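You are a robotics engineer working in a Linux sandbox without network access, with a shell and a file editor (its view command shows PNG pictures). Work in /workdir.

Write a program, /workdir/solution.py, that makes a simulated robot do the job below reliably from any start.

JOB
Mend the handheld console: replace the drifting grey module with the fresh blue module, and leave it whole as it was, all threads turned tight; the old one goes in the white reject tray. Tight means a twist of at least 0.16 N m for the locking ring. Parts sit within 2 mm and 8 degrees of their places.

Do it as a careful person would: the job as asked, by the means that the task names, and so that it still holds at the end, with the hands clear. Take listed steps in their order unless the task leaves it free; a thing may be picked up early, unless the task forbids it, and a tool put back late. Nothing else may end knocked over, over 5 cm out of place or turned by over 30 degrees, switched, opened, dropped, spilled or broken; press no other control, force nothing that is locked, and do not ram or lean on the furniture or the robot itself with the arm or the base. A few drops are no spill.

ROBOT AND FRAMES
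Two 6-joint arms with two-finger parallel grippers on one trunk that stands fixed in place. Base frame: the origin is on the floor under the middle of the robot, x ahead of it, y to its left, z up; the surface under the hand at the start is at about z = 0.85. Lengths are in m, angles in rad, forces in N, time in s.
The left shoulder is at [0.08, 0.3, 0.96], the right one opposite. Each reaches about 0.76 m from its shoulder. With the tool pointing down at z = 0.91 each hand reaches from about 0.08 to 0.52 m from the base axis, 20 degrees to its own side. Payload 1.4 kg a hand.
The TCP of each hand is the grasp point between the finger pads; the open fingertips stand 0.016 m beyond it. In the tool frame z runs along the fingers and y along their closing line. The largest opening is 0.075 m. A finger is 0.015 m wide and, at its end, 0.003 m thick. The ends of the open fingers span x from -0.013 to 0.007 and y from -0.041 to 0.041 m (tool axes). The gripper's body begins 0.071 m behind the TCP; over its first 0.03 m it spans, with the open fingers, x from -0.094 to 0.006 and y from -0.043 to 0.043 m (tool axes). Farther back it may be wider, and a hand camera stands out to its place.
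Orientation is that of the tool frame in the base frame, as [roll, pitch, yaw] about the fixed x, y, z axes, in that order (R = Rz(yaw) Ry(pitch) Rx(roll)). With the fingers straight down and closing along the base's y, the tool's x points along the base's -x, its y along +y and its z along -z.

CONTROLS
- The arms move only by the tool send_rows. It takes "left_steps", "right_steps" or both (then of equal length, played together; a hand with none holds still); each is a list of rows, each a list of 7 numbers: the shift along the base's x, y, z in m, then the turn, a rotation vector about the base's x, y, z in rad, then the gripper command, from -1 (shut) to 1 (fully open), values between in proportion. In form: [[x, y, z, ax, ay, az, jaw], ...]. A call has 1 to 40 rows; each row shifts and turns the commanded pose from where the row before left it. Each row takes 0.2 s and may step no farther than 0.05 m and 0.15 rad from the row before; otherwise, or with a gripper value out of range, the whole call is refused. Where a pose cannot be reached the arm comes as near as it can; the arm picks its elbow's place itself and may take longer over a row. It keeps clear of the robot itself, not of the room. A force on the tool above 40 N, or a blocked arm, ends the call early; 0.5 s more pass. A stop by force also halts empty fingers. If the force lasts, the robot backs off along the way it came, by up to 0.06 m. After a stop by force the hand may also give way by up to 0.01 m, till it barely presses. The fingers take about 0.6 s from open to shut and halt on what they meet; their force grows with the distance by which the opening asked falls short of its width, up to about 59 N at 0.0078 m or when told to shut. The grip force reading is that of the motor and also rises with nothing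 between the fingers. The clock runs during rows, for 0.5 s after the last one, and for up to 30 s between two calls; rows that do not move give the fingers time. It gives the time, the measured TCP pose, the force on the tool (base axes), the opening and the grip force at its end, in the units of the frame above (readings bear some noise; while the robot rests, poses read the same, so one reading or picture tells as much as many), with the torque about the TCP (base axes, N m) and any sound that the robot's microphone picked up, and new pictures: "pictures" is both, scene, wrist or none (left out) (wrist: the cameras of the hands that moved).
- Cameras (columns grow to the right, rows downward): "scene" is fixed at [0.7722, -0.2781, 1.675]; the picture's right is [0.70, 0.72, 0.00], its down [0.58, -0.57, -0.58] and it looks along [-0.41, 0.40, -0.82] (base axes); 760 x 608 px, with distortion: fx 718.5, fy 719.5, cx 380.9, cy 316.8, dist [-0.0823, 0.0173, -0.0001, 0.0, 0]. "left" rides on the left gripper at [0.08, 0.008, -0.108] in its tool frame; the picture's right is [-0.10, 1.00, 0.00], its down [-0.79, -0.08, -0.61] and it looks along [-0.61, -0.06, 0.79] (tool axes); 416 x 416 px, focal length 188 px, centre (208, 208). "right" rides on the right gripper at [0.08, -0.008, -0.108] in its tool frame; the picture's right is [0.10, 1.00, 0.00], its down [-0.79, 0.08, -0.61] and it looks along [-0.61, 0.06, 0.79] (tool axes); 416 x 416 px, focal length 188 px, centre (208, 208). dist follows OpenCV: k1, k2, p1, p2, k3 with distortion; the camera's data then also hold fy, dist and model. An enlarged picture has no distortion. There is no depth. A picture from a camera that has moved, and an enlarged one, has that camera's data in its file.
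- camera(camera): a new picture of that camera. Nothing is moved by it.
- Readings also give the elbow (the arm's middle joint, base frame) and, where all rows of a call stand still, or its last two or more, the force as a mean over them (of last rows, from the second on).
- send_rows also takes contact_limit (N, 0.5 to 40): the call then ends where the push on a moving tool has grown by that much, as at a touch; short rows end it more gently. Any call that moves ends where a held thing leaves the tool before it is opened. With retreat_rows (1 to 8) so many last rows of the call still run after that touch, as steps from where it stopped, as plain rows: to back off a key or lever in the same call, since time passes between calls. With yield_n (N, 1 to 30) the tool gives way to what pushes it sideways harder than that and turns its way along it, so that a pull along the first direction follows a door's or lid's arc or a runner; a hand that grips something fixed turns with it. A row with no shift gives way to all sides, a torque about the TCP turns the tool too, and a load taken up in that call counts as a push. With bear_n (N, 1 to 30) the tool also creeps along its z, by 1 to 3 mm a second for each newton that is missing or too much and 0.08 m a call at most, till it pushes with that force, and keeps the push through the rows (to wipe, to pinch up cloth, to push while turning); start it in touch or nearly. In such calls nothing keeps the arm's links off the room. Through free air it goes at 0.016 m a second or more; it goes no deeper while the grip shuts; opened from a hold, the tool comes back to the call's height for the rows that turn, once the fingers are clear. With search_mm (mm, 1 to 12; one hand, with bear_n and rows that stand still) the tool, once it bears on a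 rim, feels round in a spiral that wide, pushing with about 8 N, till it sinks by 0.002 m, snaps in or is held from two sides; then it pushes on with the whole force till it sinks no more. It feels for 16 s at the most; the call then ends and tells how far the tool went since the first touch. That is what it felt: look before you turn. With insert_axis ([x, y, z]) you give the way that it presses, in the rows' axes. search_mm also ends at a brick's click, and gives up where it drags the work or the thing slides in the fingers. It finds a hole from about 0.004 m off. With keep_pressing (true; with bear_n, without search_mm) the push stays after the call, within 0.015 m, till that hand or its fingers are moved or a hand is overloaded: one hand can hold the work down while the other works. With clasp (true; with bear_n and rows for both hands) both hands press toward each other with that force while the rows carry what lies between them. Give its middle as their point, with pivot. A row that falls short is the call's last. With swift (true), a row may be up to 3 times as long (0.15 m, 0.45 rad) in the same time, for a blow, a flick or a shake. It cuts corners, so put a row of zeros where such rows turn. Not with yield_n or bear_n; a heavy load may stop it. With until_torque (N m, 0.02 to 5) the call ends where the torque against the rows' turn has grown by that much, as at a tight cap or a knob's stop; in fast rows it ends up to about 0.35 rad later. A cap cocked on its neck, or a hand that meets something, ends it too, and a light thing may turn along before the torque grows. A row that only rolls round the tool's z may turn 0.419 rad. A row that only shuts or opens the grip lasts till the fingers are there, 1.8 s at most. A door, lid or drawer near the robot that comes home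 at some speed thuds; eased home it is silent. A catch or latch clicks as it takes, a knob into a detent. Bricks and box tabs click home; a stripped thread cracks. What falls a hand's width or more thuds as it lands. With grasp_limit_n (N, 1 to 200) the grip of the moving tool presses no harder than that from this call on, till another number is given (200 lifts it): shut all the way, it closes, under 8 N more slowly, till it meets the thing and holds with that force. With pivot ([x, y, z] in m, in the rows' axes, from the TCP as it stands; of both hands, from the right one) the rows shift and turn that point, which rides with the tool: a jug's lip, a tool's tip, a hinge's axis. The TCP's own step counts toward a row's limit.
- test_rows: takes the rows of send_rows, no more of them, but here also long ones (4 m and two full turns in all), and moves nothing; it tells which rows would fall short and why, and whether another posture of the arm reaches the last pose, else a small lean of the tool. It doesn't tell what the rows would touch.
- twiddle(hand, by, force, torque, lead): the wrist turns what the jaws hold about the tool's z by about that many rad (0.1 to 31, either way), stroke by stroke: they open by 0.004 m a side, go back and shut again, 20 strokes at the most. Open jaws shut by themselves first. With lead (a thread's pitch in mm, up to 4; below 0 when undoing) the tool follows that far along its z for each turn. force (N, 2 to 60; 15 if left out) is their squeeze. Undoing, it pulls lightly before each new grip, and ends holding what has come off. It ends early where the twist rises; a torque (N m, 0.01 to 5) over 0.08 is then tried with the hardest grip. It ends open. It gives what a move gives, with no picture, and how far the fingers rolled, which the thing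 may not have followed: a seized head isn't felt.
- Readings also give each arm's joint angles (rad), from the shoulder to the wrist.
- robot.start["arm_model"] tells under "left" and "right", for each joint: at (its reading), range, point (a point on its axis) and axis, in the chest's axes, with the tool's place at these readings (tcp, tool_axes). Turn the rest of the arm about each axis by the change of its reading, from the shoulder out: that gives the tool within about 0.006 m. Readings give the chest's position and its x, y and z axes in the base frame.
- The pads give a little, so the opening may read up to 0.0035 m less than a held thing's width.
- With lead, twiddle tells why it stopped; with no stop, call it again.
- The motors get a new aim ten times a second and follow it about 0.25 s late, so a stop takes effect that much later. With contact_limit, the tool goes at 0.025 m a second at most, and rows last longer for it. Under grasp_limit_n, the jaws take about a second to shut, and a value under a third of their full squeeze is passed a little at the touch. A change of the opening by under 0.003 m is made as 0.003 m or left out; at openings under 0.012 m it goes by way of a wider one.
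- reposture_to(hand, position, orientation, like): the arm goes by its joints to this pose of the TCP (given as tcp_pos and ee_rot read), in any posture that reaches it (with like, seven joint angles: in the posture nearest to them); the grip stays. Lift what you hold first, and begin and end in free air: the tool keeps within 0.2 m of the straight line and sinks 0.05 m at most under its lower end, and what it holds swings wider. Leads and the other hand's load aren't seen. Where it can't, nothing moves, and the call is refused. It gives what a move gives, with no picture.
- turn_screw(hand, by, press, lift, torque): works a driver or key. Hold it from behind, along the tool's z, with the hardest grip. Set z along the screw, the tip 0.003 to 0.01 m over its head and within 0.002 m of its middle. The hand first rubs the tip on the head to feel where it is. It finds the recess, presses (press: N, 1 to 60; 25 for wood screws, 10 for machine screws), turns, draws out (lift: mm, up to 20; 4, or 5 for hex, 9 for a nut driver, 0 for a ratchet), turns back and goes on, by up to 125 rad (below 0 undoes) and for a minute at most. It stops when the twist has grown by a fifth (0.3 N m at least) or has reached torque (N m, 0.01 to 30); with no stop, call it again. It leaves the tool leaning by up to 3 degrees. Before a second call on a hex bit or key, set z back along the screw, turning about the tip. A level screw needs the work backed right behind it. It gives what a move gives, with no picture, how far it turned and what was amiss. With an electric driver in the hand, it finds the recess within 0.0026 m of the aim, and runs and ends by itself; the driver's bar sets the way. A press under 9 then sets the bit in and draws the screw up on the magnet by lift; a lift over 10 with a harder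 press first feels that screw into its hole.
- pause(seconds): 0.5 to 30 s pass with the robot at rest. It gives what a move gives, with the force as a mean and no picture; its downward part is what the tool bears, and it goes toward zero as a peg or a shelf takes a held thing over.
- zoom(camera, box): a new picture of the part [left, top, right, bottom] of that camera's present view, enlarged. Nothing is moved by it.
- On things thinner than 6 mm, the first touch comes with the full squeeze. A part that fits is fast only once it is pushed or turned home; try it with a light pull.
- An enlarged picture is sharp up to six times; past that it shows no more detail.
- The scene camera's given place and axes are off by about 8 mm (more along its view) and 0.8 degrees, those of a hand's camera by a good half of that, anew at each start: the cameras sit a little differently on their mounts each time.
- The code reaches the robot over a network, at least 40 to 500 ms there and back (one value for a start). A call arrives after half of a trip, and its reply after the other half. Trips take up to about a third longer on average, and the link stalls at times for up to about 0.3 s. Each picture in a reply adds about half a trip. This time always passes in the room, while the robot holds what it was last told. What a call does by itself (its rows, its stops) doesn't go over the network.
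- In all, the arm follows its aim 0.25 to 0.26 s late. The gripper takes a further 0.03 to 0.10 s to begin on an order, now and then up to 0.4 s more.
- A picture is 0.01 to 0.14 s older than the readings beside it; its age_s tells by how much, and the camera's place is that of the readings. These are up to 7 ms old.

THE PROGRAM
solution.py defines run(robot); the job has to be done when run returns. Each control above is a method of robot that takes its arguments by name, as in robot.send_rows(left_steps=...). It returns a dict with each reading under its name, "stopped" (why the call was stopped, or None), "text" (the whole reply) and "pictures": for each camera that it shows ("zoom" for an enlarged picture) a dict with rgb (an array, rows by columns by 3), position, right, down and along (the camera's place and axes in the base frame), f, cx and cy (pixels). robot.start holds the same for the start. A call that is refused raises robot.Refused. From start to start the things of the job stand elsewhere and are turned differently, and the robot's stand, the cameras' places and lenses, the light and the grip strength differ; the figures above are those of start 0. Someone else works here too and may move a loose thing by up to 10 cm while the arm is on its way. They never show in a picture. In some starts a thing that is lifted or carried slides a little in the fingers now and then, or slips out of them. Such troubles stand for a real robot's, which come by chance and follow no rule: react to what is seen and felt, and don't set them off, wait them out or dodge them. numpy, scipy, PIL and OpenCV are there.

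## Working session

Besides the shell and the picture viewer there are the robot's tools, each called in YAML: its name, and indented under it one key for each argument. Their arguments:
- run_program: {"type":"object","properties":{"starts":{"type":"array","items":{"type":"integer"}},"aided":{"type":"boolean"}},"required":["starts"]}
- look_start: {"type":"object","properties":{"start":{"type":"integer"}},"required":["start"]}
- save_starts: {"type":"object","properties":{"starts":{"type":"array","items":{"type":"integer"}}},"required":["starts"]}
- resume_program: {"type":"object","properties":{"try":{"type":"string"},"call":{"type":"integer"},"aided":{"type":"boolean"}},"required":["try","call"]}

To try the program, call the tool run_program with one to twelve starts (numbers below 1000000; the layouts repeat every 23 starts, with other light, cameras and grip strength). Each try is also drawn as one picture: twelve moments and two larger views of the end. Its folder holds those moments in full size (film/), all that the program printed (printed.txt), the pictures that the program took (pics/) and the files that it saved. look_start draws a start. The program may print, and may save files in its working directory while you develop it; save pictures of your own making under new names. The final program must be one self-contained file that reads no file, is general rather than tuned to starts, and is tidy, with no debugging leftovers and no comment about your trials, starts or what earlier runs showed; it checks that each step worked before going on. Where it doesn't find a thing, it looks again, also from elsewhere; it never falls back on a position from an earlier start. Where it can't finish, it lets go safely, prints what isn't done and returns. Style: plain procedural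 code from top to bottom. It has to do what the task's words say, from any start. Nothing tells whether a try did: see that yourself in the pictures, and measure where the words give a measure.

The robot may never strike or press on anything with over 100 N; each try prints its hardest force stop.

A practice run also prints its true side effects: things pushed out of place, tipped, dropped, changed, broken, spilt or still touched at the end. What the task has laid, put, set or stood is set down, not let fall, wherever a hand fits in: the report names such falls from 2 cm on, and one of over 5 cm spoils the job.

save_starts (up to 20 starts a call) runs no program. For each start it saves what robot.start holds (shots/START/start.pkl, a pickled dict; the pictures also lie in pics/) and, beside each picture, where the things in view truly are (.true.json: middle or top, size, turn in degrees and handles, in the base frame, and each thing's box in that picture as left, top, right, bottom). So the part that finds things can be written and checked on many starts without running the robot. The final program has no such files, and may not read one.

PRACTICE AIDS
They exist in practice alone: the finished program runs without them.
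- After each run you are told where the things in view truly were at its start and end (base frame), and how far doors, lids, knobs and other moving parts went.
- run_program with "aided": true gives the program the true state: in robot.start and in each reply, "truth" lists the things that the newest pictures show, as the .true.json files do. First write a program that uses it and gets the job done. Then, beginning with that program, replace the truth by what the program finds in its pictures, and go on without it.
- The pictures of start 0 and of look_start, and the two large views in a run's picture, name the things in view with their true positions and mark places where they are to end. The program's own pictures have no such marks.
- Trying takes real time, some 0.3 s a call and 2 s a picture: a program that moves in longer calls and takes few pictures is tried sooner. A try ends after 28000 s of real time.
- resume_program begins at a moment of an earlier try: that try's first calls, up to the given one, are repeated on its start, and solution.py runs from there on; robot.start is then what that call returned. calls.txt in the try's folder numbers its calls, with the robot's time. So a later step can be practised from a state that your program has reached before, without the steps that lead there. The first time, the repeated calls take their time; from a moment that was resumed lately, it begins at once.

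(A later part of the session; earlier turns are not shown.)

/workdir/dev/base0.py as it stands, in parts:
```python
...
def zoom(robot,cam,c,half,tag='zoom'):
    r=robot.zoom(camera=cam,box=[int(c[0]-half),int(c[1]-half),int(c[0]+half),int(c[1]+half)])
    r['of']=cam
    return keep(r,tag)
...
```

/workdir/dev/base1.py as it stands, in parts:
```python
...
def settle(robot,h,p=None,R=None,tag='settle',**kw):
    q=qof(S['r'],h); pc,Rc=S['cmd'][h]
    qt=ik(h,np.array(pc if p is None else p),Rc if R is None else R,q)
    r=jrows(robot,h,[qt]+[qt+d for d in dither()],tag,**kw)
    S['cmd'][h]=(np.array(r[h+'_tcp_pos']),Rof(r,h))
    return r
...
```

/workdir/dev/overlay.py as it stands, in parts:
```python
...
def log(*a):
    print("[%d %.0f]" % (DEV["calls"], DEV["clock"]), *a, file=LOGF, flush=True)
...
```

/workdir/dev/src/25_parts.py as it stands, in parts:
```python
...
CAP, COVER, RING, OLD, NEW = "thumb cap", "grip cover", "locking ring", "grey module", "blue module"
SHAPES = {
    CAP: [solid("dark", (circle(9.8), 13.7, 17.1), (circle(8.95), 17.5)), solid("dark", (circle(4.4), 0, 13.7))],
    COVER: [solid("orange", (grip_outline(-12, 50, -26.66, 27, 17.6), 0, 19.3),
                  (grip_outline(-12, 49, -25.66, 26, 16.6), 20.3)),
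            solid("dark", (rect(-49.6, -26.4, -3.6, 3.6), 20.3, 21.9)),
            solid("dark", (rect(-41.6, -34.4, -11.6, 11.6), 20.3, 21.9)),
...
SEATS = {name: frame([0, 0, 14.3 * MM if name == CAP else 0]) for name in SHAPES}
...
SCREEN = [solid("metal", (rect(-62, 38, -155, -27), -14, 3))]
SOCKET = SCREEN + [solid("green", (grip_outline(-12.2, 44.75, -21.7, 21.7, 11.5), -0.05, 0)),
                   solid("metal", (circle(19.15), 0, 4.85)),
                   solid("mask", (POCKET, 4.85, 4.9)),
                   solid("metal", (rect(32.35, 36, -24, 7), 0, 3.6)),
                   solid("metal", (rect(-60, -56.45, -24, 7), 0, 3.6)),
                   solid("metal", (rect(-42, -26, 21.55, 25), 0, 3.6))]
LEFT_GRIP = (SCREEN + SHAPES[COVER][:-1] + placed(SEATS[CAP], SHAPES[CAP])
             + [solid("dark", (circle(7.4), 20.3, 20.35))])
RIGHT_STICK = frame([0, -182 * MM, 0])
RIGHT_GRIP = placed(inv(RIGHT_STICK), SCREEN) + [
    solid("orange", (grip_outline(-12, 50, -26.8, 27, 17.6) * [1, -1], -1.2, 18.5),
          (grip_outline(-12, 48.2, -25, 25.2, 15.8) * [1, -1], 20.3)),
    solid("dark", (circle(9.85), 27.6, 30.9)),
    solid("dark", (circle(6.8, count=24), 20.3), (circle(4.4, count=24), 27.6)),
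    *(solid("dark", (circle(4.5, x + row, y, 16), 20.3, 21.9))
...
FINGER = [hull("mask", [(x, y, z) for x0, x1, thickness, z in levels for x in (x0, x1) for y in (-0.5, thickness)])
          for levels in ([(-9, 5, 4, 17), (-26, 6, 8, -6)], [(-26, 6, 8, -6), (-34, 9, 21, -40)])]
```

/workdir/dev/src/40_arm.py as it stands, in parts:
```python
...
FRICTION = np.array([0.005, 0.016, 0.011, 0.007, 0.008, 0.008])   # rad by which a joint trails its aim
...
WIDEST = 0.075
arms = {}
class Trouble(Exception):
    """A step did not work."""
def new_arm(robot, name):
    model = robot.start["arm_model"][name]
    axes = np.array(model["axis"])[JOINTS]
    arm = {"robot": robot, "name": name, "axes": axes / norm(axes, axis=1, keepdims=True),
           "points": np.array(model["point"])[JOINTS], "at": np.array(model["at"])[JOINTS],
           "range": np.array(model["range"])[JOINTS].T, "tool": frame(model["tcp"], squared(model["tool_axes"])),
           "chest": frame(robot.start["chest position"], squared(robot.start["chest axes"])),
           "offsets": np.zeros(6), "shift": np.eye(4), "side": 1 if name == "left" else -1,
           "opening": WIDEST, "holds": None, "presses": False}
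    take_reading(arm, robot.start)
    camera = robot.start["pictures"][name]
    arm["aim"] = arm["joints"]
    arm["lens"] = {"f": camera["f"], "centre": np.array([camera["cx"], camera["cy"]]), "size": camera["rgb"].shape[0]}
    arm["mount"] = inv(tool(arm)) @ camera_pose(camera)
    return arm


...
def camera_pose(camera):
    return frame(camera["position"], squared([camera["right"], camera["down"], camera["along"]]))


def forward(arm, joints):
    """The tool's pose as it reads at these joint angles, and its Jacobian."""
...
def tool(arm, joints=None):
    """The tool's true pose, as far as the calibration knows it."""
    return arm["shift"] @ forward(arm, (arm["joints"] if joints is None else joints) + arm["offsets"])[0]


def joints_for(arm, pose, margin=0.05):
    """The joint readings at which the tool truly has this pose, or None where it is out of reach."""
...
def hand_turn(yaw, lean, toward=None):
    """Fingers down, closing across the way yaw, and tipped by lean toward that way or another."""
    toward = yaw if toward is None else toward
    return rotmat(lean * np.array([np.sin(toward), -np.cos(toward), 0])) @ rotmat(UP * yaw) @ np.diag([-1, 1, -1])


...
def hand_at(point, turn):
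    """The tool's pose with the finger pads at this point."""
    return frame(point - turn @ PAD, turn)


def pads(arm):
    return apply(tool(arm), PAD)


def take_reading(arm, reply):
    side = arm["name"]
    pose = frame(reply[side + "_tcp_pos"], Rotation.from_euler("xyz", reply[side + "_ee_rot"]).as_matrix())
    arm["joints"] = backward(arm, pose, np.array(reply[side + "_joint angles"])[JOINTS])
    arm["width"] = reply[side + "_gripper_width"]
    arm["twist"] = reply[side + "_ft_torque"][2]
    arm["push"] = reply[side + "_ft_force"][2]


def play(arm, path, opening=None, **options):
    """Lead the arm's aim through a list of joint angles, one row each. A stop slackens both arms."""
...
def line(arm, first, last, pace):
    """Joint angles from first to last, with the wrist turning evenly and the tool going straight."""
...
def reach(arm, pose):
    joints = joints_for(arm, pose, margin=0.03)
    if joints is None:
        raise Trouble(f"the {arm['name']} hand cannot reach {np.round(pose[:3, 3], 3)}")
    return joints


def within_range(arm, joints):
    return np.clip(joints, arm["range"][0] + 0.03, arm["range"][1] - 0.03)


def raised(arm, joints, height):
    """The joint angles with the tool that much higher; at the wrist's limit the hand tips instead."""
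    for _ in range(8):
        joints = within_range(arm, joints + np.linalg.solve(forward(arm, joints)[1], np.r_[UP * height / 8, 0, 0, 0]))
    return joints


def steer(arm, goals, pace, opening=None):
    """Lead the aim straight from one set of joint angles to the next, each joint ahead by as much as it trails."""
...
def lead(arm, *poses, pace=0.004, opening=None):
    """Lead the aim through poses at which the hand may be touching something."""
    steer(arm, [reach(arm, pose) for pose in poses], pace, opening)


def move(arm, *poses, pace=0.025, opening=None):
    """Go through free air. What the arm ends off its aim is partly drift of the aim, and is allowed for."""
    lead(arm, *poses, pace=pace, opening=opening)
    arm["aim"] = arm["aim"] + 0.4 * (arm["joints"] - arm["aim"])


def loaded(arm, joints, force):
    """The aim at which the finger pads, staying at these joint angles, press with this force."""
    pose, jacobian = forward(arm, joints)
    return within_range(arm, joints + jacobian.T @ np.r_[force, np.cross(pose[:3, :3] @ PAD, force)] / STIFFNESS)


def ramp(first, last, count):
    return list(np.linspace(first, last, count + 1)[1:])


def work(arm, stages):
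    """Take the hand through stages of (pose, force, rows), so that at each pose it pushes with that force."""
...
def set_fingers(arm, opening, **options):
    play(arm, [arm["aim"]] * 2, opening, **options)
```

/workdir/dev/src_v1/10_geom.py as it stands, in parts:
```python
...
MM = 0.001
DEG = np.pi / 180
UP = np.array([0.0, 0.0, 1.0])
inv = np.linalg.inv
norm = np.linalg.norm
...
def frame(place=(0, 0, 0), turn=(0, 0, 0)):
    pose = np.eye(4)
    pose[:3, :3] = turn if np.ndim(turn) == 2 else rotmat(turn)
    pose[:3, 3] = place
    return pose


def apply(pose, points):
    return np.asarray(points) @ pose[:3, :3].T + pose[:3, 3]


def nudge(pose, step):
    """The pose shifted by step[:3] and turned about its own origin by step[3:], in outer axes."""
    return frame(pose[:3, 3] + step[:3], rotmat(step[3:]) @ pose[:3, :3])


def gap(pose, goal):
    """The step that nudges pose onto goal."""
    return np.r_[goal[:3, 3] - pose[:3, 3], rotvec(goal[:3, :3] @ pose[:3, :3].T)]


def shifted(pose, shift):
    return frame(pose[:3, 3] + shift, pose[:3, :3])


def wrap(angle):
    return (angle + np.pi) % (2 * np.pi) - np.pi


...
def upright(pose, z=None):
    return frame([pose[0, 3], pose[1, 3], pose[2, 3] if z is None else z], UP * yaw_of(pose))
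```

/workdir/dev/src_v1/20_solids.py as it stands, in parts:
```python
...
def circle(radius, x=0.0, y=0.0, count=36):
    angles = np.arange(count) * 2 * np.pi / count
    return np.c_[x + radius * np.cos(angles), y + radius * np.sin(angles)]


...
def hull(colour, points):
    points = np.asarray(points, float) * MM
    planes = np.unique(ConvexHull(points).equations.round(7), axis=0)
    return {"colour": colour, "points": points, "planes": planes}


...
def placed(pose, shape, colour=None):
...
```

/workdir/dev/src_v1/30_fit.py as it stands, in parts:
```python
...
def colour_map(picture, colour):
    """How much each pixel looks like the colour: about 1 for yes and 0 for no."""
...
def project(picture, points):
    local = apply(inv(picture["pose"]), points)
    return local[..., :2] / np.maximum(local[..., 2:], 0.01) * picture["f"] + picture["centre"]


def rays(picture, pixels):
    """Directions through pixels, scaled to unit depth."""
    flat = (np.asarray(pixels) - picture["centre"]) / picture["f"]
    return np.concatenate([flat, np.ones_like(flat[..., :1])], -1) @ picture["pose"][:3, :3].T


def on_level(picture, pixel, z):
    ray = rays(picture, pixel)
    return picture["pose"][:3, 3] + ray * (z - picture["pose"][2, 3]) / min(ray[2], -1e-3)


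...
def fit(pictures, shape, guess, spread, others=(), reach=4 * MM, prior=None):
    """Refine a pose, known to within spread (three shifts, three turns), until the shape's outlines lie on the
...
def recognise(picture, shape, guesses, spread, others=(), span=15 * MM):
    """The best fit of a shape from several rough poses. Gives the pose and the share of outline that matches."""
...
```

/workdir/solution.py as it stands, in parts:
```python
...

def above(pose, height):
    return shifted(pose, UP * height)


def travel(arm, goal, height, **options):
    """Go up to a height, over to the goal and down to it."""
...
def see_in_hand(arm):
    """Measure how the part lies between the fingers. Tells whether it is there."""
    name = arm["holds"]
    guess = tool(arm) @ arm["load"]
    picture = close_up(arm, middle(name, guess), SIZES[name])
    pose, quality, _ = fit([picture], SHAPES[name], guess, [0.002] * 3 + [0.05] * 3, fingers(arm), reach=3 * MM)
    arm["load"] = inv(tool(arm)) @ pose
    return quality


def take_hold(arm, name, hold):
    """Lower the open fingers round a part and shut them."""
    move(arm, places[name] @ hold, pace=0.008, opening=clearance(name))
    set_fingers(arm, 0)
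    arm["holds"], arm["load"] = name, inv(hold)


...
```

View /tmp/p.png

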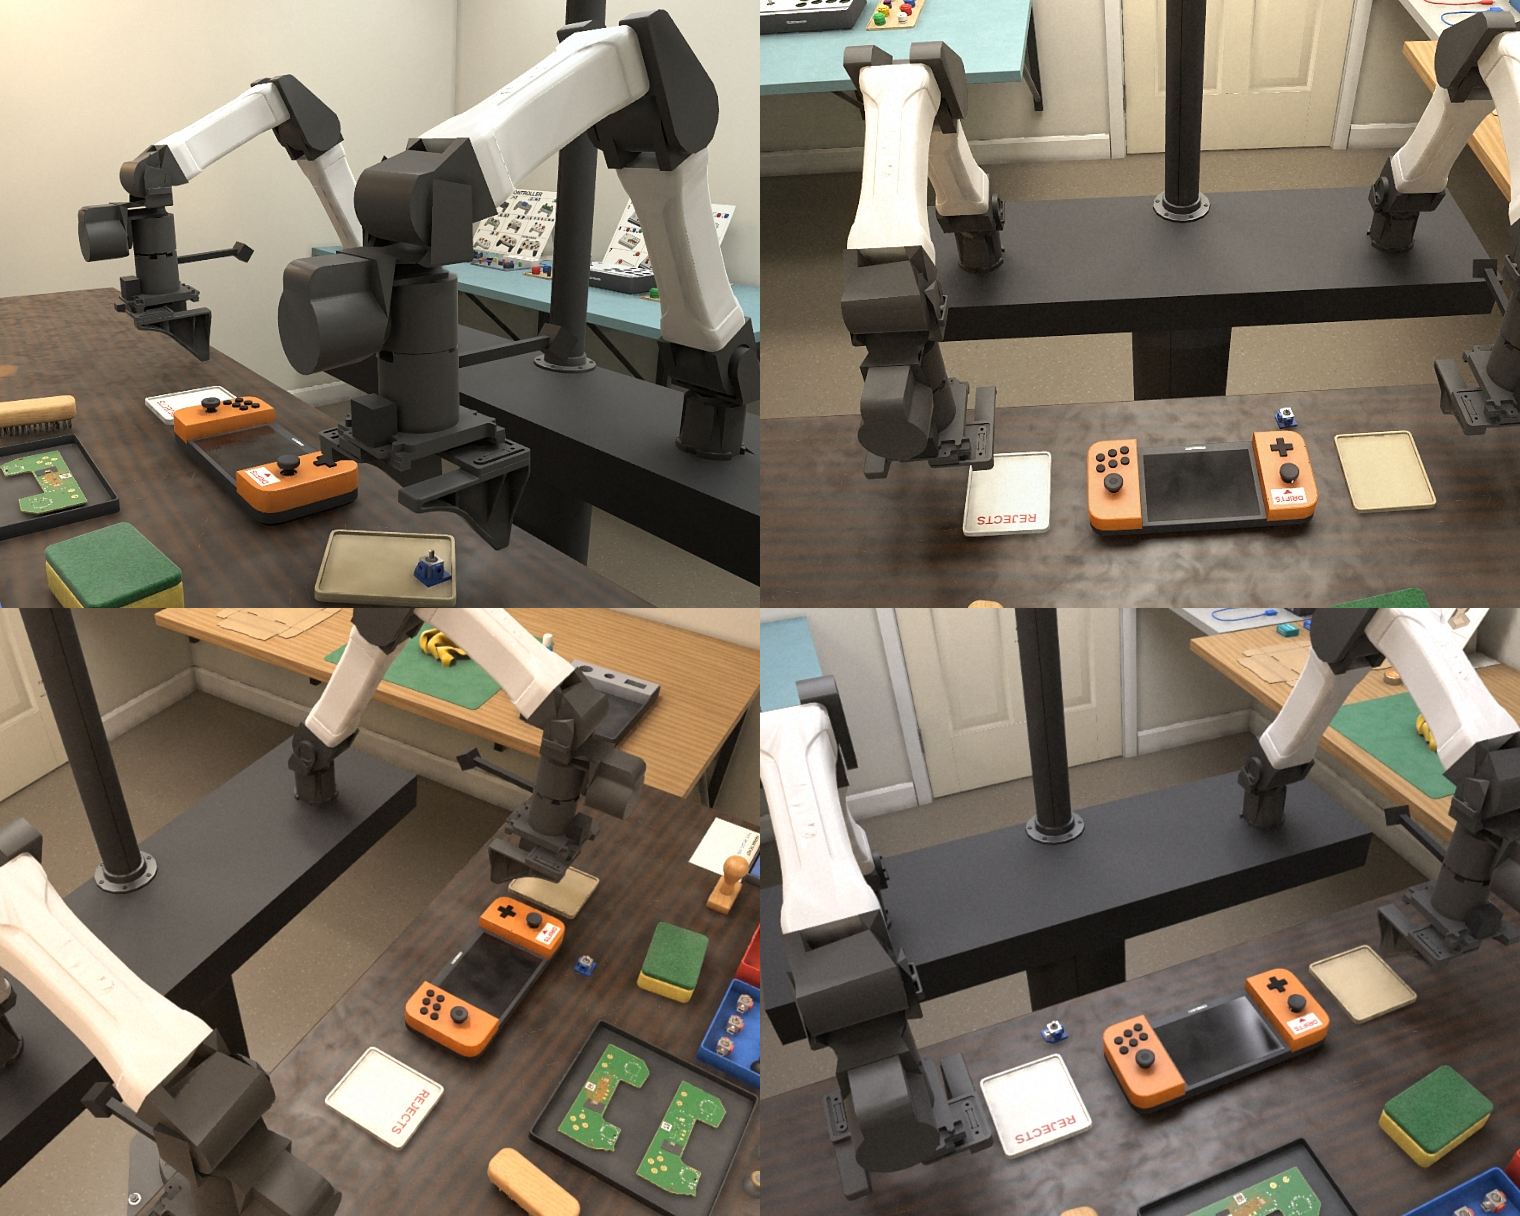

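```bash
cd /workdir; rm dev/src/65_fetch.py; cat > dev/src/50_look.py <<'EOF'
# ---------------------------------------------------------------- looking

TABLE = 0.85
BOARD = TABLE + 0.014
CLEAR = TABLE + 0.08
GRIP_TOP = frame([-12 * MM, 0, 20 * MM])
LOOKOUTS = [(0.40, 0.08), (0.42, 0.30), (0.52, 0.12), (0.40, -0.12), (0.52, -0.10), (0.52, 0.36), (0.40, -0.32),
            (0.32, 0.16), (0.32, -0.05)]
CALIBRATION_VIEWS = [(0, 20, 0), (-50, 28, -50), (0, 38, 0), (45, 30, 45), (0, 28, -50), (0, 28, 50),
                     (25, 42, 40), (-25, 42, -40), (-30, 32, 40), (60, 40, 45)]

places = {}     # the pose at which each thing was last seen; the console's is that of its socket
seated = set()  # the parts that are on the console


def as_picture(shot, pose):
    rgb, centre = shot["rgb"], np.array([shot["cx"], shot["cy"]])
    if "dist" in shot:
        lens = [np.array([[shot["f"], 0, shot["cx"]], [0, fy, shot["cy"]], [0, 0, 1]])
                for fy in (shot["fy"], shot["f"])]
        rgb = cv2.undistort(rgb, lens[0], np.array(shot["dist"], float), None, lens[1])
    smooth = cv2.GaussianBlur(rgb.astype(np.float32), (0, 0), 0.7)
    return {"smooth": smooth, "pose": pose, "f": shot["f"], "centre": centre}


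def overview():
    shot = arms["left"]["robot"].camera(camera="scene")["pictures"]["scene"]
    return as_picture(shot, camera_pose(shot))


def wide_view(arm):
    return as_picture(arm["robot"].camera(camera=arm["name"])["pictures"][arm["name"]], tool(arm) @ arm["mount"])


def close_up(arm, point, size):
    """An enlarged picture from the hand's camera that spans size about this point."""
    view = dict(arm["lens"], pose=tool(arm) @ arm["mount"])
    depth = max(apply(inv(view["pose"]), point)[2], 0.05)
    half = int(np.clip(size * view["f"] / depth / 2, view["size"] / 12 + 1, view["size"] / 2))
    x, y = map(int, np.clip(project(view, point), half, view["size"] - half))
    reply = arm["robot"].zoom(camera=arm["name"], box=[x - half, y - half, x + half, y + half])
    return as_picture(reply["pictures"]["zoom"], view["pose"])


def fingers(arm):
    """The solids with which the hand hides things from its camera."""
    one = placed(frame([0, arm["width"] / 2, 0]), FINGER)
    return placed(tool(arm), one + placed(np.diag([1.0, -1, 1, 1]), one))


def patches(picture, mask, z):
    """The middle, the two sides and the outline in the picture of each patch of a mask, taken to lie at height z."""
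    mask = cv2.morphologyEx(mask.astype(np.uint8), cv2.MORPH_CLOSE, np.ones((3, 3)))
    found = []
    for contour in cv2.findContours(mask, cv2.RETR_EXTERNAL, cv2.CHAIN_APPROX_SIMPLE)[0]:
        pixels = cv2.convexHull(contour)[:, 0]
        if len(pixels) > 2 and rays(picture, pixels)[:, 2].max() < -0.1:
            outline = np.float32([on_level(picture, pixel + 0.5, z)[:2] / MM for pixel in pixels])
            middle, sides, _ = cv2.minAreaRect(outline)
            found.append((np.r_[np.array(middle) * MM, z], np.sort(sides) * MM, pixels))
    return found


def travel(arm, goal, height=CLEAR, **options):
    """Go up to a height, over to the goal and down to it."""
    goals = [raised(arm, joints, height - tool(arm, joints)[2, 3]) for joints in (arm["joints"], reach(arm, goal))
             if tool(arm, joints)[2, 3] < height - 0.003]
    steer(arm, goals + [reach(arm, goal)], 0.025, **options)
    settle(arm)


def other(arm):
    return arms["right" if arm["name"] == "left" else "left"]


def rest(arm):
    """Take the hand out of the way, to its own side."""
    if arm["presses"]:
        arm["presses"] = False
        play(arm, ramp(arm["aim"], arm["touch"], 8))
        move(arm, above(tool(arm), 0.02), pace=0.005)
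    pose = hand_at(np.array([0.36, 0.32 * arm["side"], 0.96]), hand_turn(0, 20 * DEG))
    if norm(gap(tool(arm), pose)[:3]) > 0.02:
        travel(arm, pose)


def make_room(arm, point):
    """Send the other hand away if it is near this point."""
    if arm["side"] * (point[1] - pads(other(arm))[1]) < (0.16 if other(arm)["presses"] else 0.25):
        rest(other(arm))


def survey(arm, point):
    """A wide picture of the table about this point."""
    point = np.array(point[:2])
    make_room(arm, point)
    out = point - [0.08, 0.3 * arm["side"]]
    for back, lean in ((0.03, 22), (0.05, 26), (0.08, 30), (0.12, 34), (0.2, 40)):
        turn = hand_turn(np.arctan2(out[1], out[0]) / 2, lean * DEG)
        pose = hand_at(np.r_[point - back * out / norm(out), 0.985], turn)
        if joints_for(arm, pose) is not None:
            travel(arm, pose, opening=WIDEST)
            break
    return wide_view(arm)


def surveys(first=()):
    """Wide pictures of one part of the table after another, each with the arm that took it."""
    for point in [*first, *LOOKOUTS]:
        arm = arms["left" if point[1] > 0 else "right"]
        yield arm, survey(arm, point)


# ---------------------------------------------------------------- finding the console and calibrating on it

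def grips_in(picture):
    """The console's pose from its two orange grips, or None."""
    grips = [middle for middle, sides, _ in patches(picture, colour_map(picture, "orange") > 0.5, BOARD + 0.015)
             if 0.035 < sides[0] < 0.1 and 0.08 < sides[1] < 0.14]
    pairs = [(abs(norm(a - b) - 0.182), a, b) for a in grips for b in grips if a[1] > b[1]]
    if not pairs or min(pairs, key=lambda pair: pair[0])[0] > 0.03:
        return None
    _, left, right = min(pairs, key=lambda pair: pair[0])
    turn = UP * np.arctan2(right[0] - left[0], left[1] - right[1])
    return frame([*(left + right)[:2] / 2, BOARD], turn) @ frame([0.012, 0.091, 0])


def solve_calibration(arm, mount, views, guess):
    """Find the joints' offsets, the camera's mount and the grip's pose that explain the views best. Gives that
    pose and by how far the worst view misses it."""
    doubt = np.r_[0.003, 0.015, 0.015, 0.03, 0.02, 0.06, [0.004] * 3, [0.006] * 3, 0.1, 0.1, 0.5]
    noise = np.array([0.0005, 0.0005, 0.0005, 0.005, 0.005, 0.003])

    def grip(unknowns):
        return nudge(guess, np.r_[unknowns[12:14], 0, 0, 0, unknowns[14]])

    def misses(unknowns):
        seen = [forward(arm, joints + unknowns[:6])[0] @ nudge(mount, unknowns[6:12]) @ pose for joints, pose in views]
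        return np.array([gap(grip(unknowns) @ GRIP_TOP, pose @ GRIP_TOP) for pose in seen])

    best = least_squares(lambda x: np.r_[(misses(x) / noise).ravel(), x / doubt], np.zeros(15), x_scale=doubt).x
    arm["offsets"], arm["mount"] = best[:6], nudge(mount, best[6:12])
    return grip(best), norm(misses(best)[:, :3], axis=1).max()


def calibrate(arm, shape, grip):
    """Look at one grip of the console from several sides. Gives its pose as this arm then has it."""
    views, miss = [], 0
    for yaw, lean, toward in np.array(CALIBRATION_VIEWS) * DEG:
        spot = (grip @ GRIP_TOP)[:3, 3]
        pose = hand_at(spot + UP * 0.06, hand_turn(yaw, lean, toward))
        if len(views) == 6 or joints_for(arm, pose) is None:
            continue
        move(arm, pose, opening=WIDEST)
        picture = close_up(arm, spot, 0.14 if views else 0.19)
        guesses = [nudge(grip, [0, 0, z, 0, 0, turn * DEG]) for z in (0, -0.008, 0.008) for turn in range(-9, 10, 3)]
        seen, quality = recognise(picture, shape, guesses, [0.01] * 3 + [0.05] * 3, fingers(arm), 0.04)
        if quality > 0.7:
            views.append((arm["joints"], inv(picture["pose"]) @ seen))
            grip, miss = solve_calibration(arm, arm["rated mount"], views, grip)
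    if len(views) < 3 or miss > 0.003:
        raise Trouble("the console was not seen well enough")
    return grip


def find_console():
    left, right = arms["left"], arms["right"]
    for arm in (left, right):
        arm.update(offsets=np.zeros(6), shift=np.eye(4), mount=arm["rated mount"])
        rest(arm)
    hint = grips_in(overview())
    sightings = (grips_in(picture) for _, picture in surveys([] if hint is None else [hint[:3, 3] - [0, 0.07, 0]]))
    console = next((pose for pose in sightings if pose is not None), hint)
    if console is None:
        raise Trouble("the console was not found")
    rest(right)
    console = calibrate(left, LEFT_GRIP, console)
    rest(left)
    right["shift"] = console @ RIGHT_STICK @ inv(calibrate(right, RIGHT_GRIP, console @ RIGHT_STICK))
    if norm(apply(right["shift"], pads(right)) - pads(right)) > 0.02:
        raise Trouble("the two hands do not agree on where the console is")
    places["console"] = console


def console_shape():
    if COVER in seated:
        return LEFT_GRIP if CAP in seated else SCREEN + SHAPES[COVER]
    return SOCKET + next((SHAPES[name] for name in (RING, OLD, NEW) if name in seated), [])


def look_at_console(arm):
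    """See where the console is now, by the grip on this arm's side."""
    shape, end = (console_shape(), np.eye(4)) if arm["name"] == "left" else (RIGHT_GRIP, RIGHT_STICK)
    guess = places["console"] @ end
    hidden = fingers(arm) + (placed(carried(arm), SHAPES[arm["holds"]], "mask") if arm["holds"] else [])
    picture = close_up(arm, (guess @ GRIP_TOP)[:3, 3] - UP * 0.01, 0.14)
    spread = [0.003, 0.003, 0.001, 0.01, 0.01, 0.02]
    pose, quality, _ = fit([picture], shape, guess, spread, hidden, reach=3 * MM)
    if quality < 0.75:
        turned = [nudge(guess, np.r_[0, 0, 0, UP * turn * DEG]) for turn in range(-8, 9, 2)]
        pose, quality = recognise(picture, shape, turned, spread, hidden, 0.02)
    if quality < 0.65:
        turned = [nudge(guess, np.r_[0, 0, 0, UP * turn * DEG]) for turn in range(-30, 31, 5)]
        pose, quality = recognise(wide_view(arm), shape, turned, spread, hidden, 0.12)
        if quality > 0.65:
            places["console"] = upright(pose, BOARD) @ inv(end)
        raise Trouble("the console was not where it had been")
    if arm["name"] == "left" or norm(gap(guess, pose)[:2]) > 0.006:
        places["console"] = upright(pose) @ inv(end)


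def hold_console():
    """Press the console onto the table with the right hand's shut fingers on its screen."""
    right = arms["right"]
    if right["presses"]:
        return
    turns = [hand_turn(-10 * DEG, lean * DEG, 65 * DEG) for lean in (25, 29, 33, 37, 41)]
    spot = np.array([-7, -116, 9]) * MM
    turn = next((turn for turn in turns
                 if joints_for(right, hand_at(apply(places["console"], spot) + UP * 0.055, turn)) is not None), turns[-1])
    travel(right, hand_at(apply(places["console"], spot) + UP * 0.05, turn), opening=0)
    look_at_console(right)
    pose = hand_at(apply(places["console"], spot), turn)
    move(right, above(pose, 0.02))
    lead(right, above(pose, -0.002))
    right["touch"] = right["aim"]
    play(right, ramp(right["aim"], loaded(right, right["aim"], -23 * UP), 8))
    right["presses"] = True
    if right["push"] < 12:
        raise Trouble("the console could not be held down")


EOF
cat > dev/src/60_handle.py <<'EOF'
# ---------------------------------------------------------------- finding loose things

LIKENESS = {CAP: (None, 0.05), COVER: ("orange", 0.14), RING: ("gold", 0.08), OLD: (None, 0.05), NEW: ("blue", 0.05)}
ROUND = (CAP, RING)


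def middle(name, pose):
    return apply(pose, np.array(GRIPS[name][0]) * MM * [1, 1, 0.7])


def locate(arm, name, guesses, span=0.015):
    """Look closely for a part at these rough poses. Tells whether it is there."""
    picture = close_up(arm, middle(name, guesses[0]), LIKENESS[name][1] + span)
    pose, quality = recognise(picture, SHAPES[name], guesses, [0.005, 0.005, 0.002, 0.02, 0.02, 0.1], fingers(arm), span)
    if quality > 0.6:
        places[name] = upright(pose)
    return quality > 0.6


def table_map(arm, picture):
    """A grid of points on the table, and which of them the picture shows to be bare."""
    console = upright(places["console"], TABLE)
    xs, ys = np.meshgrid(np.arange(-0.2, 0.2, 0.002), np.arange(-0.42, 0.42, 0.002), indexing="ij")
    points = apply(console, np.stack([xs, ys, 0 * xs], -1))
    pixels = project(picture, points).astype(np.float32) - 0.5
    seen = (pixels > 2).all(2) & (pixels < [picture["smooth"].shape[1] - 2, project(picture, pads(arm))[1] - 8]).all(2)
    top = cv2.remap(picture["smooth"], pixels, None, cv2.INTER_LINEAR, borderMode=cv2.BORDER_REPLICATE)
    contrast = cv2.morphologyEx(np.log(cv2.GaussianBlur(top, (0, 0), 1.5) + 20), cv2.MORPH_GRADIENT, np.ones((5, 5)))
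    outside = np.maximum(np.abs(xs + 0.012) - 0.05, np.abs(ys + 0.091) - 0.118)
    _, labels, sizes, _ = cv2.connectedComponentsWithStats(np.uint8(seen & (contrast.max(2) < 0.35) & (outside > 0)), None, None, None, 4)
    wide = [label for label in range(1, len(sizes)) if sizes[label, 4] * 0.002 ** 2 > 0.011 or
            (sizes[label, 4] > 300 and (outside[labels == label] < 0.02).any())]
    return points, np.isin(labels, wide)


def bare_spots(arm, wish, room):
    """Places on the table with this much room about them, those nearest to wish first (console axes)."""
    wish = apply(places["console"], [*wish, 0])
    points, bare = table_map(arm, survey(arm, wish))
    size = 2 * np.round(np.array(room) / 0.002).astype(int)[::-1] + 1
    crowding = cv2.boxFilter(np.float32(~bare), -1, tuple(map(int, size)), normalize=False)
    cost = (norm(points[..., :2] - wish[:2], axis=2) + 0.01 * crowding)[::4, ::4]
    return [frame(points[::4, ::4].reshape(-1, 3)[index], places["console"][:3, :3])
            for index in np.argsort(cost, None)[:150]]


def hints(picture, name):
    """Spots where the picture shows something of a part's colour and size."""
    colour, size = LIKENESS[name]
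    spots = [spot for spot, sides, _ in patches(picture, colour_map(picture, colour) > 0.35, TABLE + 0.006)
             if size / 7 < sides[1] < size]
    return [spot for spot in spots if 0.2 < spot[0] < 0.62 and abs(spot[1]) < 0.55]


def search(name):
    """Look for a loose part, first where it was last seen and then all over the table."""
    last = places.pop(name, places["console"])[:3, 3]
    first = sorted(hints(overview(), name), key=lambda spot: norm(spot - last))[:2]
    for arm, picture in surveys(first):
        for spot in sorted(hints(picture, name), key=lambda spot: norm(spot - last))[:4]:
            turns = [0] if name in ROUND else range(0, 360, 12)
            if locate(arm, name, [frame([*spot[:2], TABLE], UP * turn * DEG) for turn in turns], 0.025):
                return
    raise Trouble(f"the {name} was not found")


def tray_in(picture):
    """The middle of the white tray with the red lettering, or None."""
    red, green, blue = np.moveaxis(picture["smooth"], 2, 0)
    trays = []
    for spot, sides, outline in patches(picture, colour_map(picture, "white") > 0.75, TABLE + 0.005):
        inside = cv2.erode(cv2.fillConvexPoly(np.zeros(red.shape, np.uint8), outline, 1), np.ones((5, 5))) > 0
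        if 0.075 < sides[0] and sides[1] < 0.125 and inside.sum() > 200:
            redness = red[inside] / (green[inside] + 1)
            if np.percentile(redness, 98) > np.median(redness) + 0.08:
                trays.append((np.median(blue[inside] / (red[inside] + 1)), spot))
    return max(trays, key=lambda tray: tray[0])[1] if trays else None


def find_tray():
    right = arms["right"]
    first = places.get("tray", places["console"] @ frame([0, -0.29, 0]))[:3, 3]
    for point in [first, first - [0.06, 0, 0], first + [0.06, 0, 0], *(p for p in LOOKOUTS if p[1] < 0.1)]:
        spot = tray_in(survey(right, point))
        if spot is not None:
            places["tray"] = frame([*spot[:2], TABLE + 0.004])
            return
    raise Trouble("the reject tray was not found")


# ---------------------------------------------------------------- picking up and setting down

HOVER = 0.04
CARRY = TABLE + 0.044
GRIPS = {   # where the pads go on each part (mm), the least and the most that it reads across (mm), the squeeze (N)
    CAP: ((0, 0, 15.5), 6, 21, 20),
    COVER: ((-12, 0, 14), 50, 56, 200),
    RING: ((0, 0, 12.5), 41, 47, 200),
    OLD: ((0, 0, 15), 12, 22, 200),
    NEW: ((0, 0, 15), 12, 22, 200),
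}


def seat(name):
    return places["console"] @ SEATS[name]


def holds(name, yaws=(0,)):
    """The tool's poses in a part's axes at which it can be held, the most upright first."""
    return [hand_at(np.array(GRIPS[name][0]) * MM, hand_turn(yaw * DEG, lean * DEG))
            for lean in (14, 20, 26) for yaw in yaws]


def can_hold(arm, hold, poses):
    return all(joints_for(arm, above(pose @ hold, rise), 0.045) is not None for pose in poses for rise in (0, HOVER))


def choose(options, what):
    for option in options:
        return option
    raise Trouble(f"no way was found to {what}")


def clearance(name):
    return GRIPS[name][2] * MM + 0.018


def gripping(arm, name):
    return GRIPS[name][1] * MM < arm["width"] < GRIPS[name][2] * MM


def see_in_hand(arm):
    """Measure how the part lies between the fingers."""
    name, guess = arm["holds"], carried(arm)
    if not gripping(arm, name):
        raise Trouble(f"the {name} is not in the fingers")
    shape = SHAPES[name]
    if name == CAP:   # rubber, so the grip squashes it
        shape = [hull("dark", piece["points"] / MM * [1, min(1, arm["width"] / 0.018), 1]) for piece in shape]
    picture = close_up(arm, middle(name, guess), LIKENESS[name][1])
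    spread = [0.002] * 3 + [0.05] * 3
    pose, quality, _ = fit([picture], shape, guess, spread, fingers(arm), reach=3 * MM)
    if quality < 0.65:
        across, centre = tool(arm)[:3, 1], middle(name, guess)
        guesses = [frame(centre + UP * z, across * tip * DEG) @ shifted(guess, -centre)
                   for z in (0, -0.005) for tip in range(-24, 25, 8)]
        pose, quality = max((pose, quality), recognise(picture, shape, guesses, spread, fingers(arm), 0.008),
                            key=lambda result: result[1])
    if quality > 0.5:
        arm["load"] = inv(tool(arm)) @ pose
    return quality > 0.5


def take_hold(arm, name, hold):
    """Lower the open fingers round a part and shut them."""
    move(arm, places[name] @ hold, pace=0.008, opening=clearance(name))
    set_fingers(arm, 0, grasp_limit_n=GRIPS[name][3])
    if not gripping(arm, name):
        raise Trouble(f"the fingers did not shut on the {name}")
    arm["load"] = inv(hold)


def let_go(arm, opening=WIDEST):
    """Open the fingers where they are and take them up."""
    arm["holds"] = None
    set_fingers(arm, opening)
    if pads(arm)[2] < CLEAR - 0.02:
        steer(arm, [raised(arm, arm["joints"], 0.03)], 0.008)
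        settle(arm)


def pick_up(arm, name, hold):
    make_room(arm, places[name][:3, 3])
    travel(arm, above(places[name] @ hold, HOVER), opening=WIDEST)
    if not locate(arm, name, [places[name]]):
        lost.add(name)
        raise Trouble(f"the {name} was not where it had been")
    take_hold(arm, name, hold)
    arm["holds"] = name
    move(arm, above(tool(arm), 0.015), pace=0.008)
    see_in_hand(arm)


def carry(arm, pose):
    """Take the held part to a pose, low above whatever stands on the table."""
    make_room(arm, pose[:3, 3]) if norm(pose[:2, 3] - places["console"][:2, 3]) > 0.02 else None
    start, goal = tool(arm), pose @ inv(arm["load"])
    stops = [above(start, CARRY - carried(arm)[2, 3]), above(goal, CARRY - pose[2, 3])]
    move(arm, *(stops if norm(gap(start, goal)[:2]) > 0.01 else []), goal)


def set_down(arm, pose):
    name = arm["holds"]
    carry(arm, above(pose, 0.012))
    see_in_hand(arm)
    lead(arm, above(pose, 0.006) @ inv(arm["load"]), above(pose, -0.004) @ inv(arm["load"]))
    if carried(arm)[2, 3] > pose[2, 3] + 0.007:
        raise Trouble(f"something was in the way of the {name}")
    places[name] = upright(carried(arm), max(carried(arm)[2, 3], pose[2, 3]))
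    let_go(arm, clearance(name))


def spot_for(name, takers, near):
    """Bare places for a part beside the console: on its left, or before it where both hands reach."""
    room = (0.07, 0.055) if name == COVER else (0.035, 0.045)
    return bare_spots(takers[0], (0.05, 0.13) if near else (-0.1, -0.09), room)


def move_over(name, taker):
    """Turn a part on the table, or pass it toward the other hand, so that this hand can then take it."""
    yaws = (0, 180) if name == COVER else (0, 180, 90, -90)
    for arm in (taker, other(taker)):
        possible = [hold for hold in holds(name, yaws) if can_hold(arm, hold, [places[name]])]
        if possible:
            break
    spots = spot_for(name, [arm], arm is taker and arm["name"] == "left")
    goals = [spot @ frame(turn=UP * turn * DEG) for spot in spots[::10] for turn in (0, -30, 30, -60, 60, -85, 85)]
    hold, goal = choose(((hold, goal) for goal in goals if any(can_hold(taker, h, [goal]) for h in holds(name))
                         for hold in possible if can_hold(arm, hold, [goal])), f"move the {name}")
    pick_up(arm, name, hold)
    set_down(arm, goal)


def fetch(arm, name, goal, yaws=(0,)):
    """Get a loose part into this hand, in a hold in which it can be brought to the goal."""
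    for _ in range(4):
        if name in lost:
            search(name)
            lost.discard(name)
        hold = next((hold for hold in holds(name, yaws) if can_hold(arm, hold, [places[name], goal(hold)])), None)
        if hold is not None:
            return pick_up(arm, name, hold)
        move_over(name, arm)
    raise Trouble(f"the {name} could not be taken")


EOF
cat > dev/src/70_parts.py <<'EOF'
# ---------------------------------------------------------------- taking the console apart

STROKE = (-55 * DEG, 35 * DEG)


def reach_for(arm, name):
    """Hold the console, and shut the fingers on a part that sits on it."""
    hold = choose((hold for hold in holds(name) if can_hold(arm, hold, [seat(name)])), f"reach the {name}")
    hold_console()
    travel(arm, above(seat(name) @ hold, HOVER), opening=WIDEST)
    look_at_console(arm)
    places[name] = seat(name)
    take_hold(arm, name, hold)


def pull(arm, name, lifts):
    """Pull upward, harder each time. Tells whether the part has come away."""
    start, height = arm["aim"], tool(arm)[2, 3]
    for lift in lifts:
        play(arm, line(arm, arm["aim"], raised(arm, start, lift), 0.004))
        if tool(arm)[2, 3] - height > 0.45 * lift:
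            seated.discard(name)
            arm["holds"] = name
            return True
    play(arm, ramp(arm["aim"], start, 4))
    return False


def swing(arm, last, pace=0.12):
    """Turn the hand about the socket's axis, to this angle."""
    angles = np.linspace(arm["angle"], last, int(abs(last - arm["angle"]) / pace) + 2)
    path = [reach(arm, places["console"] @ frame(turn=UP * angle) @ inv(arm["load"])) for angle in angles]
    play(arm, [within_range(arm, b + FRICTION * np.tanh((b - a) / (0.02 * pace))) for a, b in zip(path, path[1:])])
    arm["angle"] = last


def new_grip(arm, angle):
    """Open the fingers round the ring, go back to this angle and shut them again."""
    set_fingers(arm, clearance(RING))
    swing(arm, angle)
    set_fingers(arm, 0)
    if not gripping(arm, RING):
        raise Trouble("the fingers did not shut on the locking ring")


def unscrew(arm):
    arm["angle"] = 0.0
    for stroke in range(12):
        new_grip(arm, STROKE[0])
        swing(arm, STROKE[1], 0.12 if stroke else 0.06)
        if stroke > 2 and pull(arm, RING, [0.018]):
            arm["load"] = inv(tool(arm)) @ frame(carried(arm)[:3, 3], carried(arm)[:3, :3])
            return True
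    return False


def take_off(name):
    """Take a part off the console and lay it on the table."""
    left = arms["left"]
    if name not in spots and not left["holds"]:
        wanted = spot_for(name, [arms["right"] if name == OLD else left], name != OLD)
        spots[name] = choose((spot for spot in wanted if can_hold(left, holds(name)[0], [spot])), f"lay the {name} aside")
    if name in seated:
        reach_for(left, name)
        if not (unscrew(left) if name == RING else pull(left, name, (0.03, 0.042, 0.054, 0.066, 0.08))):
            raise Trouble(f"the {name} did not come off")
    if not left["holds"]:
        fetch(left, name, lambda hold: spots[name])
    set_down(left, spots[name])


def reject_old_module():
    right = arms["right"]
    if not right["holds"]:
        find_tray()
        fetch(right, OLD, lambda hold: frame(places["tray"][:3, 3], places[OLD][:3, :3]), (0, 90, -90, 180))
    set_down(right, frame(places["tray"][:3, 3], upright(carried(right))[:3, :3]))
    find_tray()
    if not locate(right, OLD, [places[OLD]]) or norm(places[OLD][:2, 3] - places["tray"][:2, 3]) > 0.03:
        lost.add(OLD)
        raise Trouble("the grey module is not in the reject tray")


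# ---------------------------------------------------------------- putting it together

ENTRIES = {   # the edge that leads (mm), the tilt about x and y (degrees), and how far off it is first set down (mm)
    NEW: ((-10.5, 11), (-5.5, -5.5), (3, -3)),
    RING: ((-19.5, 0), (0, -5), (-1.5, 0)),
    COVER: ((-62, 27), (-3, -2), (-2, 2)),
}
ENTERED = {NEW: 3.8 * MM, RING: 3.4 * MM, COVER: 1.8 * MM, CAP: 4.7 * MM}   # no higher than this above the seat
PUSHES = {NEW: (25, 30, 34), COVER: (25, 30, 34), CAP: (13, 18, 23)}


def over_seat(arm, offset):
    """The tool's pose with the held part so far from its seat."""
    return seat(arm["holds"]) @ frame(np.array(offset) * MM) @ inv(arm["load"])


def height_over_seat(arm):
    return (inv(seat(arm["holds"])) @ carried(arm))[2, 3]


def slide_in(arm):
    """Set the part down tilted and a little off, slide its low edge against its stop, and lay it flat."""
    toe, tilt, start = (np.r_[values, 0] for values in ENTRIES[arm["holds"]])
    way = apply(places["console"], -start / norm(start)) - places["console"][:3, 3]

    def pose(offset, share):
        return (places["console"] @ frame((toe + offset) * MM, tilt * share * DEG) @ frame(-toe * MM)
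                @ inv(arm["load"]))

    move(arm, pose(start + 10 * UP, 1), pace=0.008)
    work(arm, [(pose(start + 2.5 * UP, 1), 0 * UP, 6), (pose(start + 2.5 * UP, 1), -3.5 * UP, 3),
               (pose(2.5 * UP, 1), 3.6 * way - 3.5 * UP, 8), (pose(1.5 * UP, 0), 2.2 * way - 4.5 * UP, 7),
               (pose(1.5 * UP, 0), -2 * UP, 3)])


def feel_for_stick(arm):
    """Lower the cap onto the stick, and circle lightly on its tip until it drops."""
    move(arm, over_seat(arm, [0, 0, 11]), pace=0.008)
    work(arm, [(over_seat(arm, [0, 0, 3.5]), 0 * UP, 7), (over_seat(arm, [0, 0, 3.5]), -UP, 2)])
    for radius in (1.5, 3, 4.5):
        if height_over_seat(arm) > ENTERED[CAP]:
            work(arm, [(over_seat(arm, [x, y, 3.5]), -UP, 1) for x, y in [*circle(radius, count=12), (0, 0)]])
    work(arm, [(over_seat(arm, [0, 0, 2]), -2 * UP, 3)])


def push_home(arm):
    """Push straight down, harder each time. Tells whether the part snapped in."""
    for force in PUSHES[arm["holds"]]:
        work(arm, [(over_seat(arm, [0, 0, 0]), -force * UP, 8)])
        snapped = "snap" in arm["news"]
        if snapped or arm["push"] > 31:
            break
    work(arm, [(over_seat(arm, [0, 0, 0]), 0 * UP, 10)])
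    return snapped


def tighten(arm):
    """Turn the ring down in short steps until the twist has grown well beyond the wrist's friction."""
    arm["angle"], twists = 0.0, []
    for _ in range(11):
        new_grip(arm, STROKE[1])
        for angle in np.linspace(STROKE[1], STROKE[0], 12)[1:]:
            swing(arm, angle, 0.05)
            twists.append(arm["twist"])
            if len(twists) > 6 and np.mean(twists[-2:]) - np.median(twists[:-2]) > 0.22:
                return True
    return False


def put_on(name):
    """Fetch a part and fix it in its place on the console."""
    left = arms["left"]
    if not left["holds"]:
        fetch(left, name, lambda hold: seat(name))
    hold_console()
    for attempt in range(6):
        carry(left, above(seat(name), 0.016 if name == CAP else 0.03))
        see_in_hand(left)
        look_at_console(left)
        if name == CAP:
            feel_for_stick(left)
        else:
            slide_in(left)
        if height_over_seat(left) < ENTERED[name] + 0.4 * MM * attempt and (name == RING or push_home(left)):
            break
    else:
        raise Trouble(f"the {name} did not go into its place")
    places[name], left["holds"] = seat(name), None
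    if name == RING and not tighten(left):
        raise Trouble("the locking ring did not get tight")
    seated.add(name)
    let_go(left, clearance(name))


EOF
cat > dev/src/80_run.py <<'EOF'
# ---------------------------------------------------------------- the job

def recover(arm):
    """After a step has gone wrong: keep a part that is still in the fingers, else open them and lift the hand."""
    name = arm["holds"]
    if name:
        set_fingers(arm, 0)
        if gripping(arm, name):
            return
        places[name] = upright(carried(arm), TABLE)
        lost.add(name)
    if not arm["presses"]:
        let_go(arm, WIDEST if arm["opening"] or arm["width"] > 0.003 else 0)


def persist(step, *arguments):
    """Do a step, trying again where it goes wrong."""
    for tries_left in range(5, -1, -1):
        try:
            return step(*arguments)
        except Trouble:
            if not tries_left:
                raise
        for arm in arms.values():
            recover(arm)


STEPS = [("find the console", find_console),
         *((f"take off the {name}", take_off, name) for name in (CAP, COVER, RING, OLD)),
         ("put the grey module in the reject tray", reject_old_module),
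         *((f"put on the {name}", put_on, name) for name in (NEW, RING, COVER, CAP))]


def run(robot):
    arms.update(left=new_arm(robot, "left"), right=new_arm(robot, "right"))
    seated.update((CAP, COVER, RING, OLD))
    lost.add(NEW)
    for number, (_, *step) in enumerate(STEPS):
        try:
            persist(*step)
        except Trouble as trouble:
            print(f"Stopped because {trouble}. Not done:", "; ".join(words for words, *_ in STEPS[number:]))
            break
    for arm in arms.values():
        rest(arm)
EOF
python3 - <<'EOF'
p='/workdir/dev/src/40_arm.py'; s=open(p).read()
s=s.replace('''    arm["mount"] = inv(tool(arm)) @ camera_pose(camera)''','''    arm["mount"] = arm["rated mount"] = inv(tool(arm)) @ camera_pose(camera)''')
s=s.replace('''def move(arm, *poses, pace=0.025, opening=None):
    """Go through free air. What the arm ends off its aim is partly drift of the aim, and is allowed for."""
    lead(arm, *poses, pace=pace, opening=opening)
    arm["aim"] = arm["aim"] + 0.4 * (arm["joints"] - arm["aim"])
''','''def settle(arm):
    """What the arm ends off its aim in free air is partly drift of the aim, and is allowed for."""
    arm["aim"] = arm["aim"] + 0.4 * (arm["joints"] - arm["aim"])


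def move(arm, *poses, pace=0.025, opening=None):
    lead(arm, *poses, pace=pace, opening=opening)
    settle(arm)
''')
s=s.replace('''def take_reading(''','''def carried(arm):
    """The pose of the part in the fingers."""
    return tool(arm) @ arm["load"]


def take_reading(''')
open(p,'w').write(s)
p='/workdir/dev/src/10_geom.py'; s=open(p).read()
s=s.replace('''def wrap(''','''def above(pose, height):
    return shifted(pose, UP * height)


def wrap(''')
open(p,'w').write(s)
p='/workdir/dev/src/50_look.py'; s=open(p).read()
s=s.replace('''seated = set()  # the parts that are on the console
''','''spots = {}      # where each part is to be laid aside
seated = set()  # the parts that are on the console
lost = set()    # the parts that have to be searched for
''')
open(p,'w').write(s)
p='/workdir/dev/src/70_parts.py'; s=open(p).read()
s=s.replace('''            arm["load"] = inv(tool(arm)) @ frame(carried(arm)[:3, 3], carried(arm)[:3, :3])
''','')
open(p,'w').write(s)
EOF
```

```text
(no output)
```

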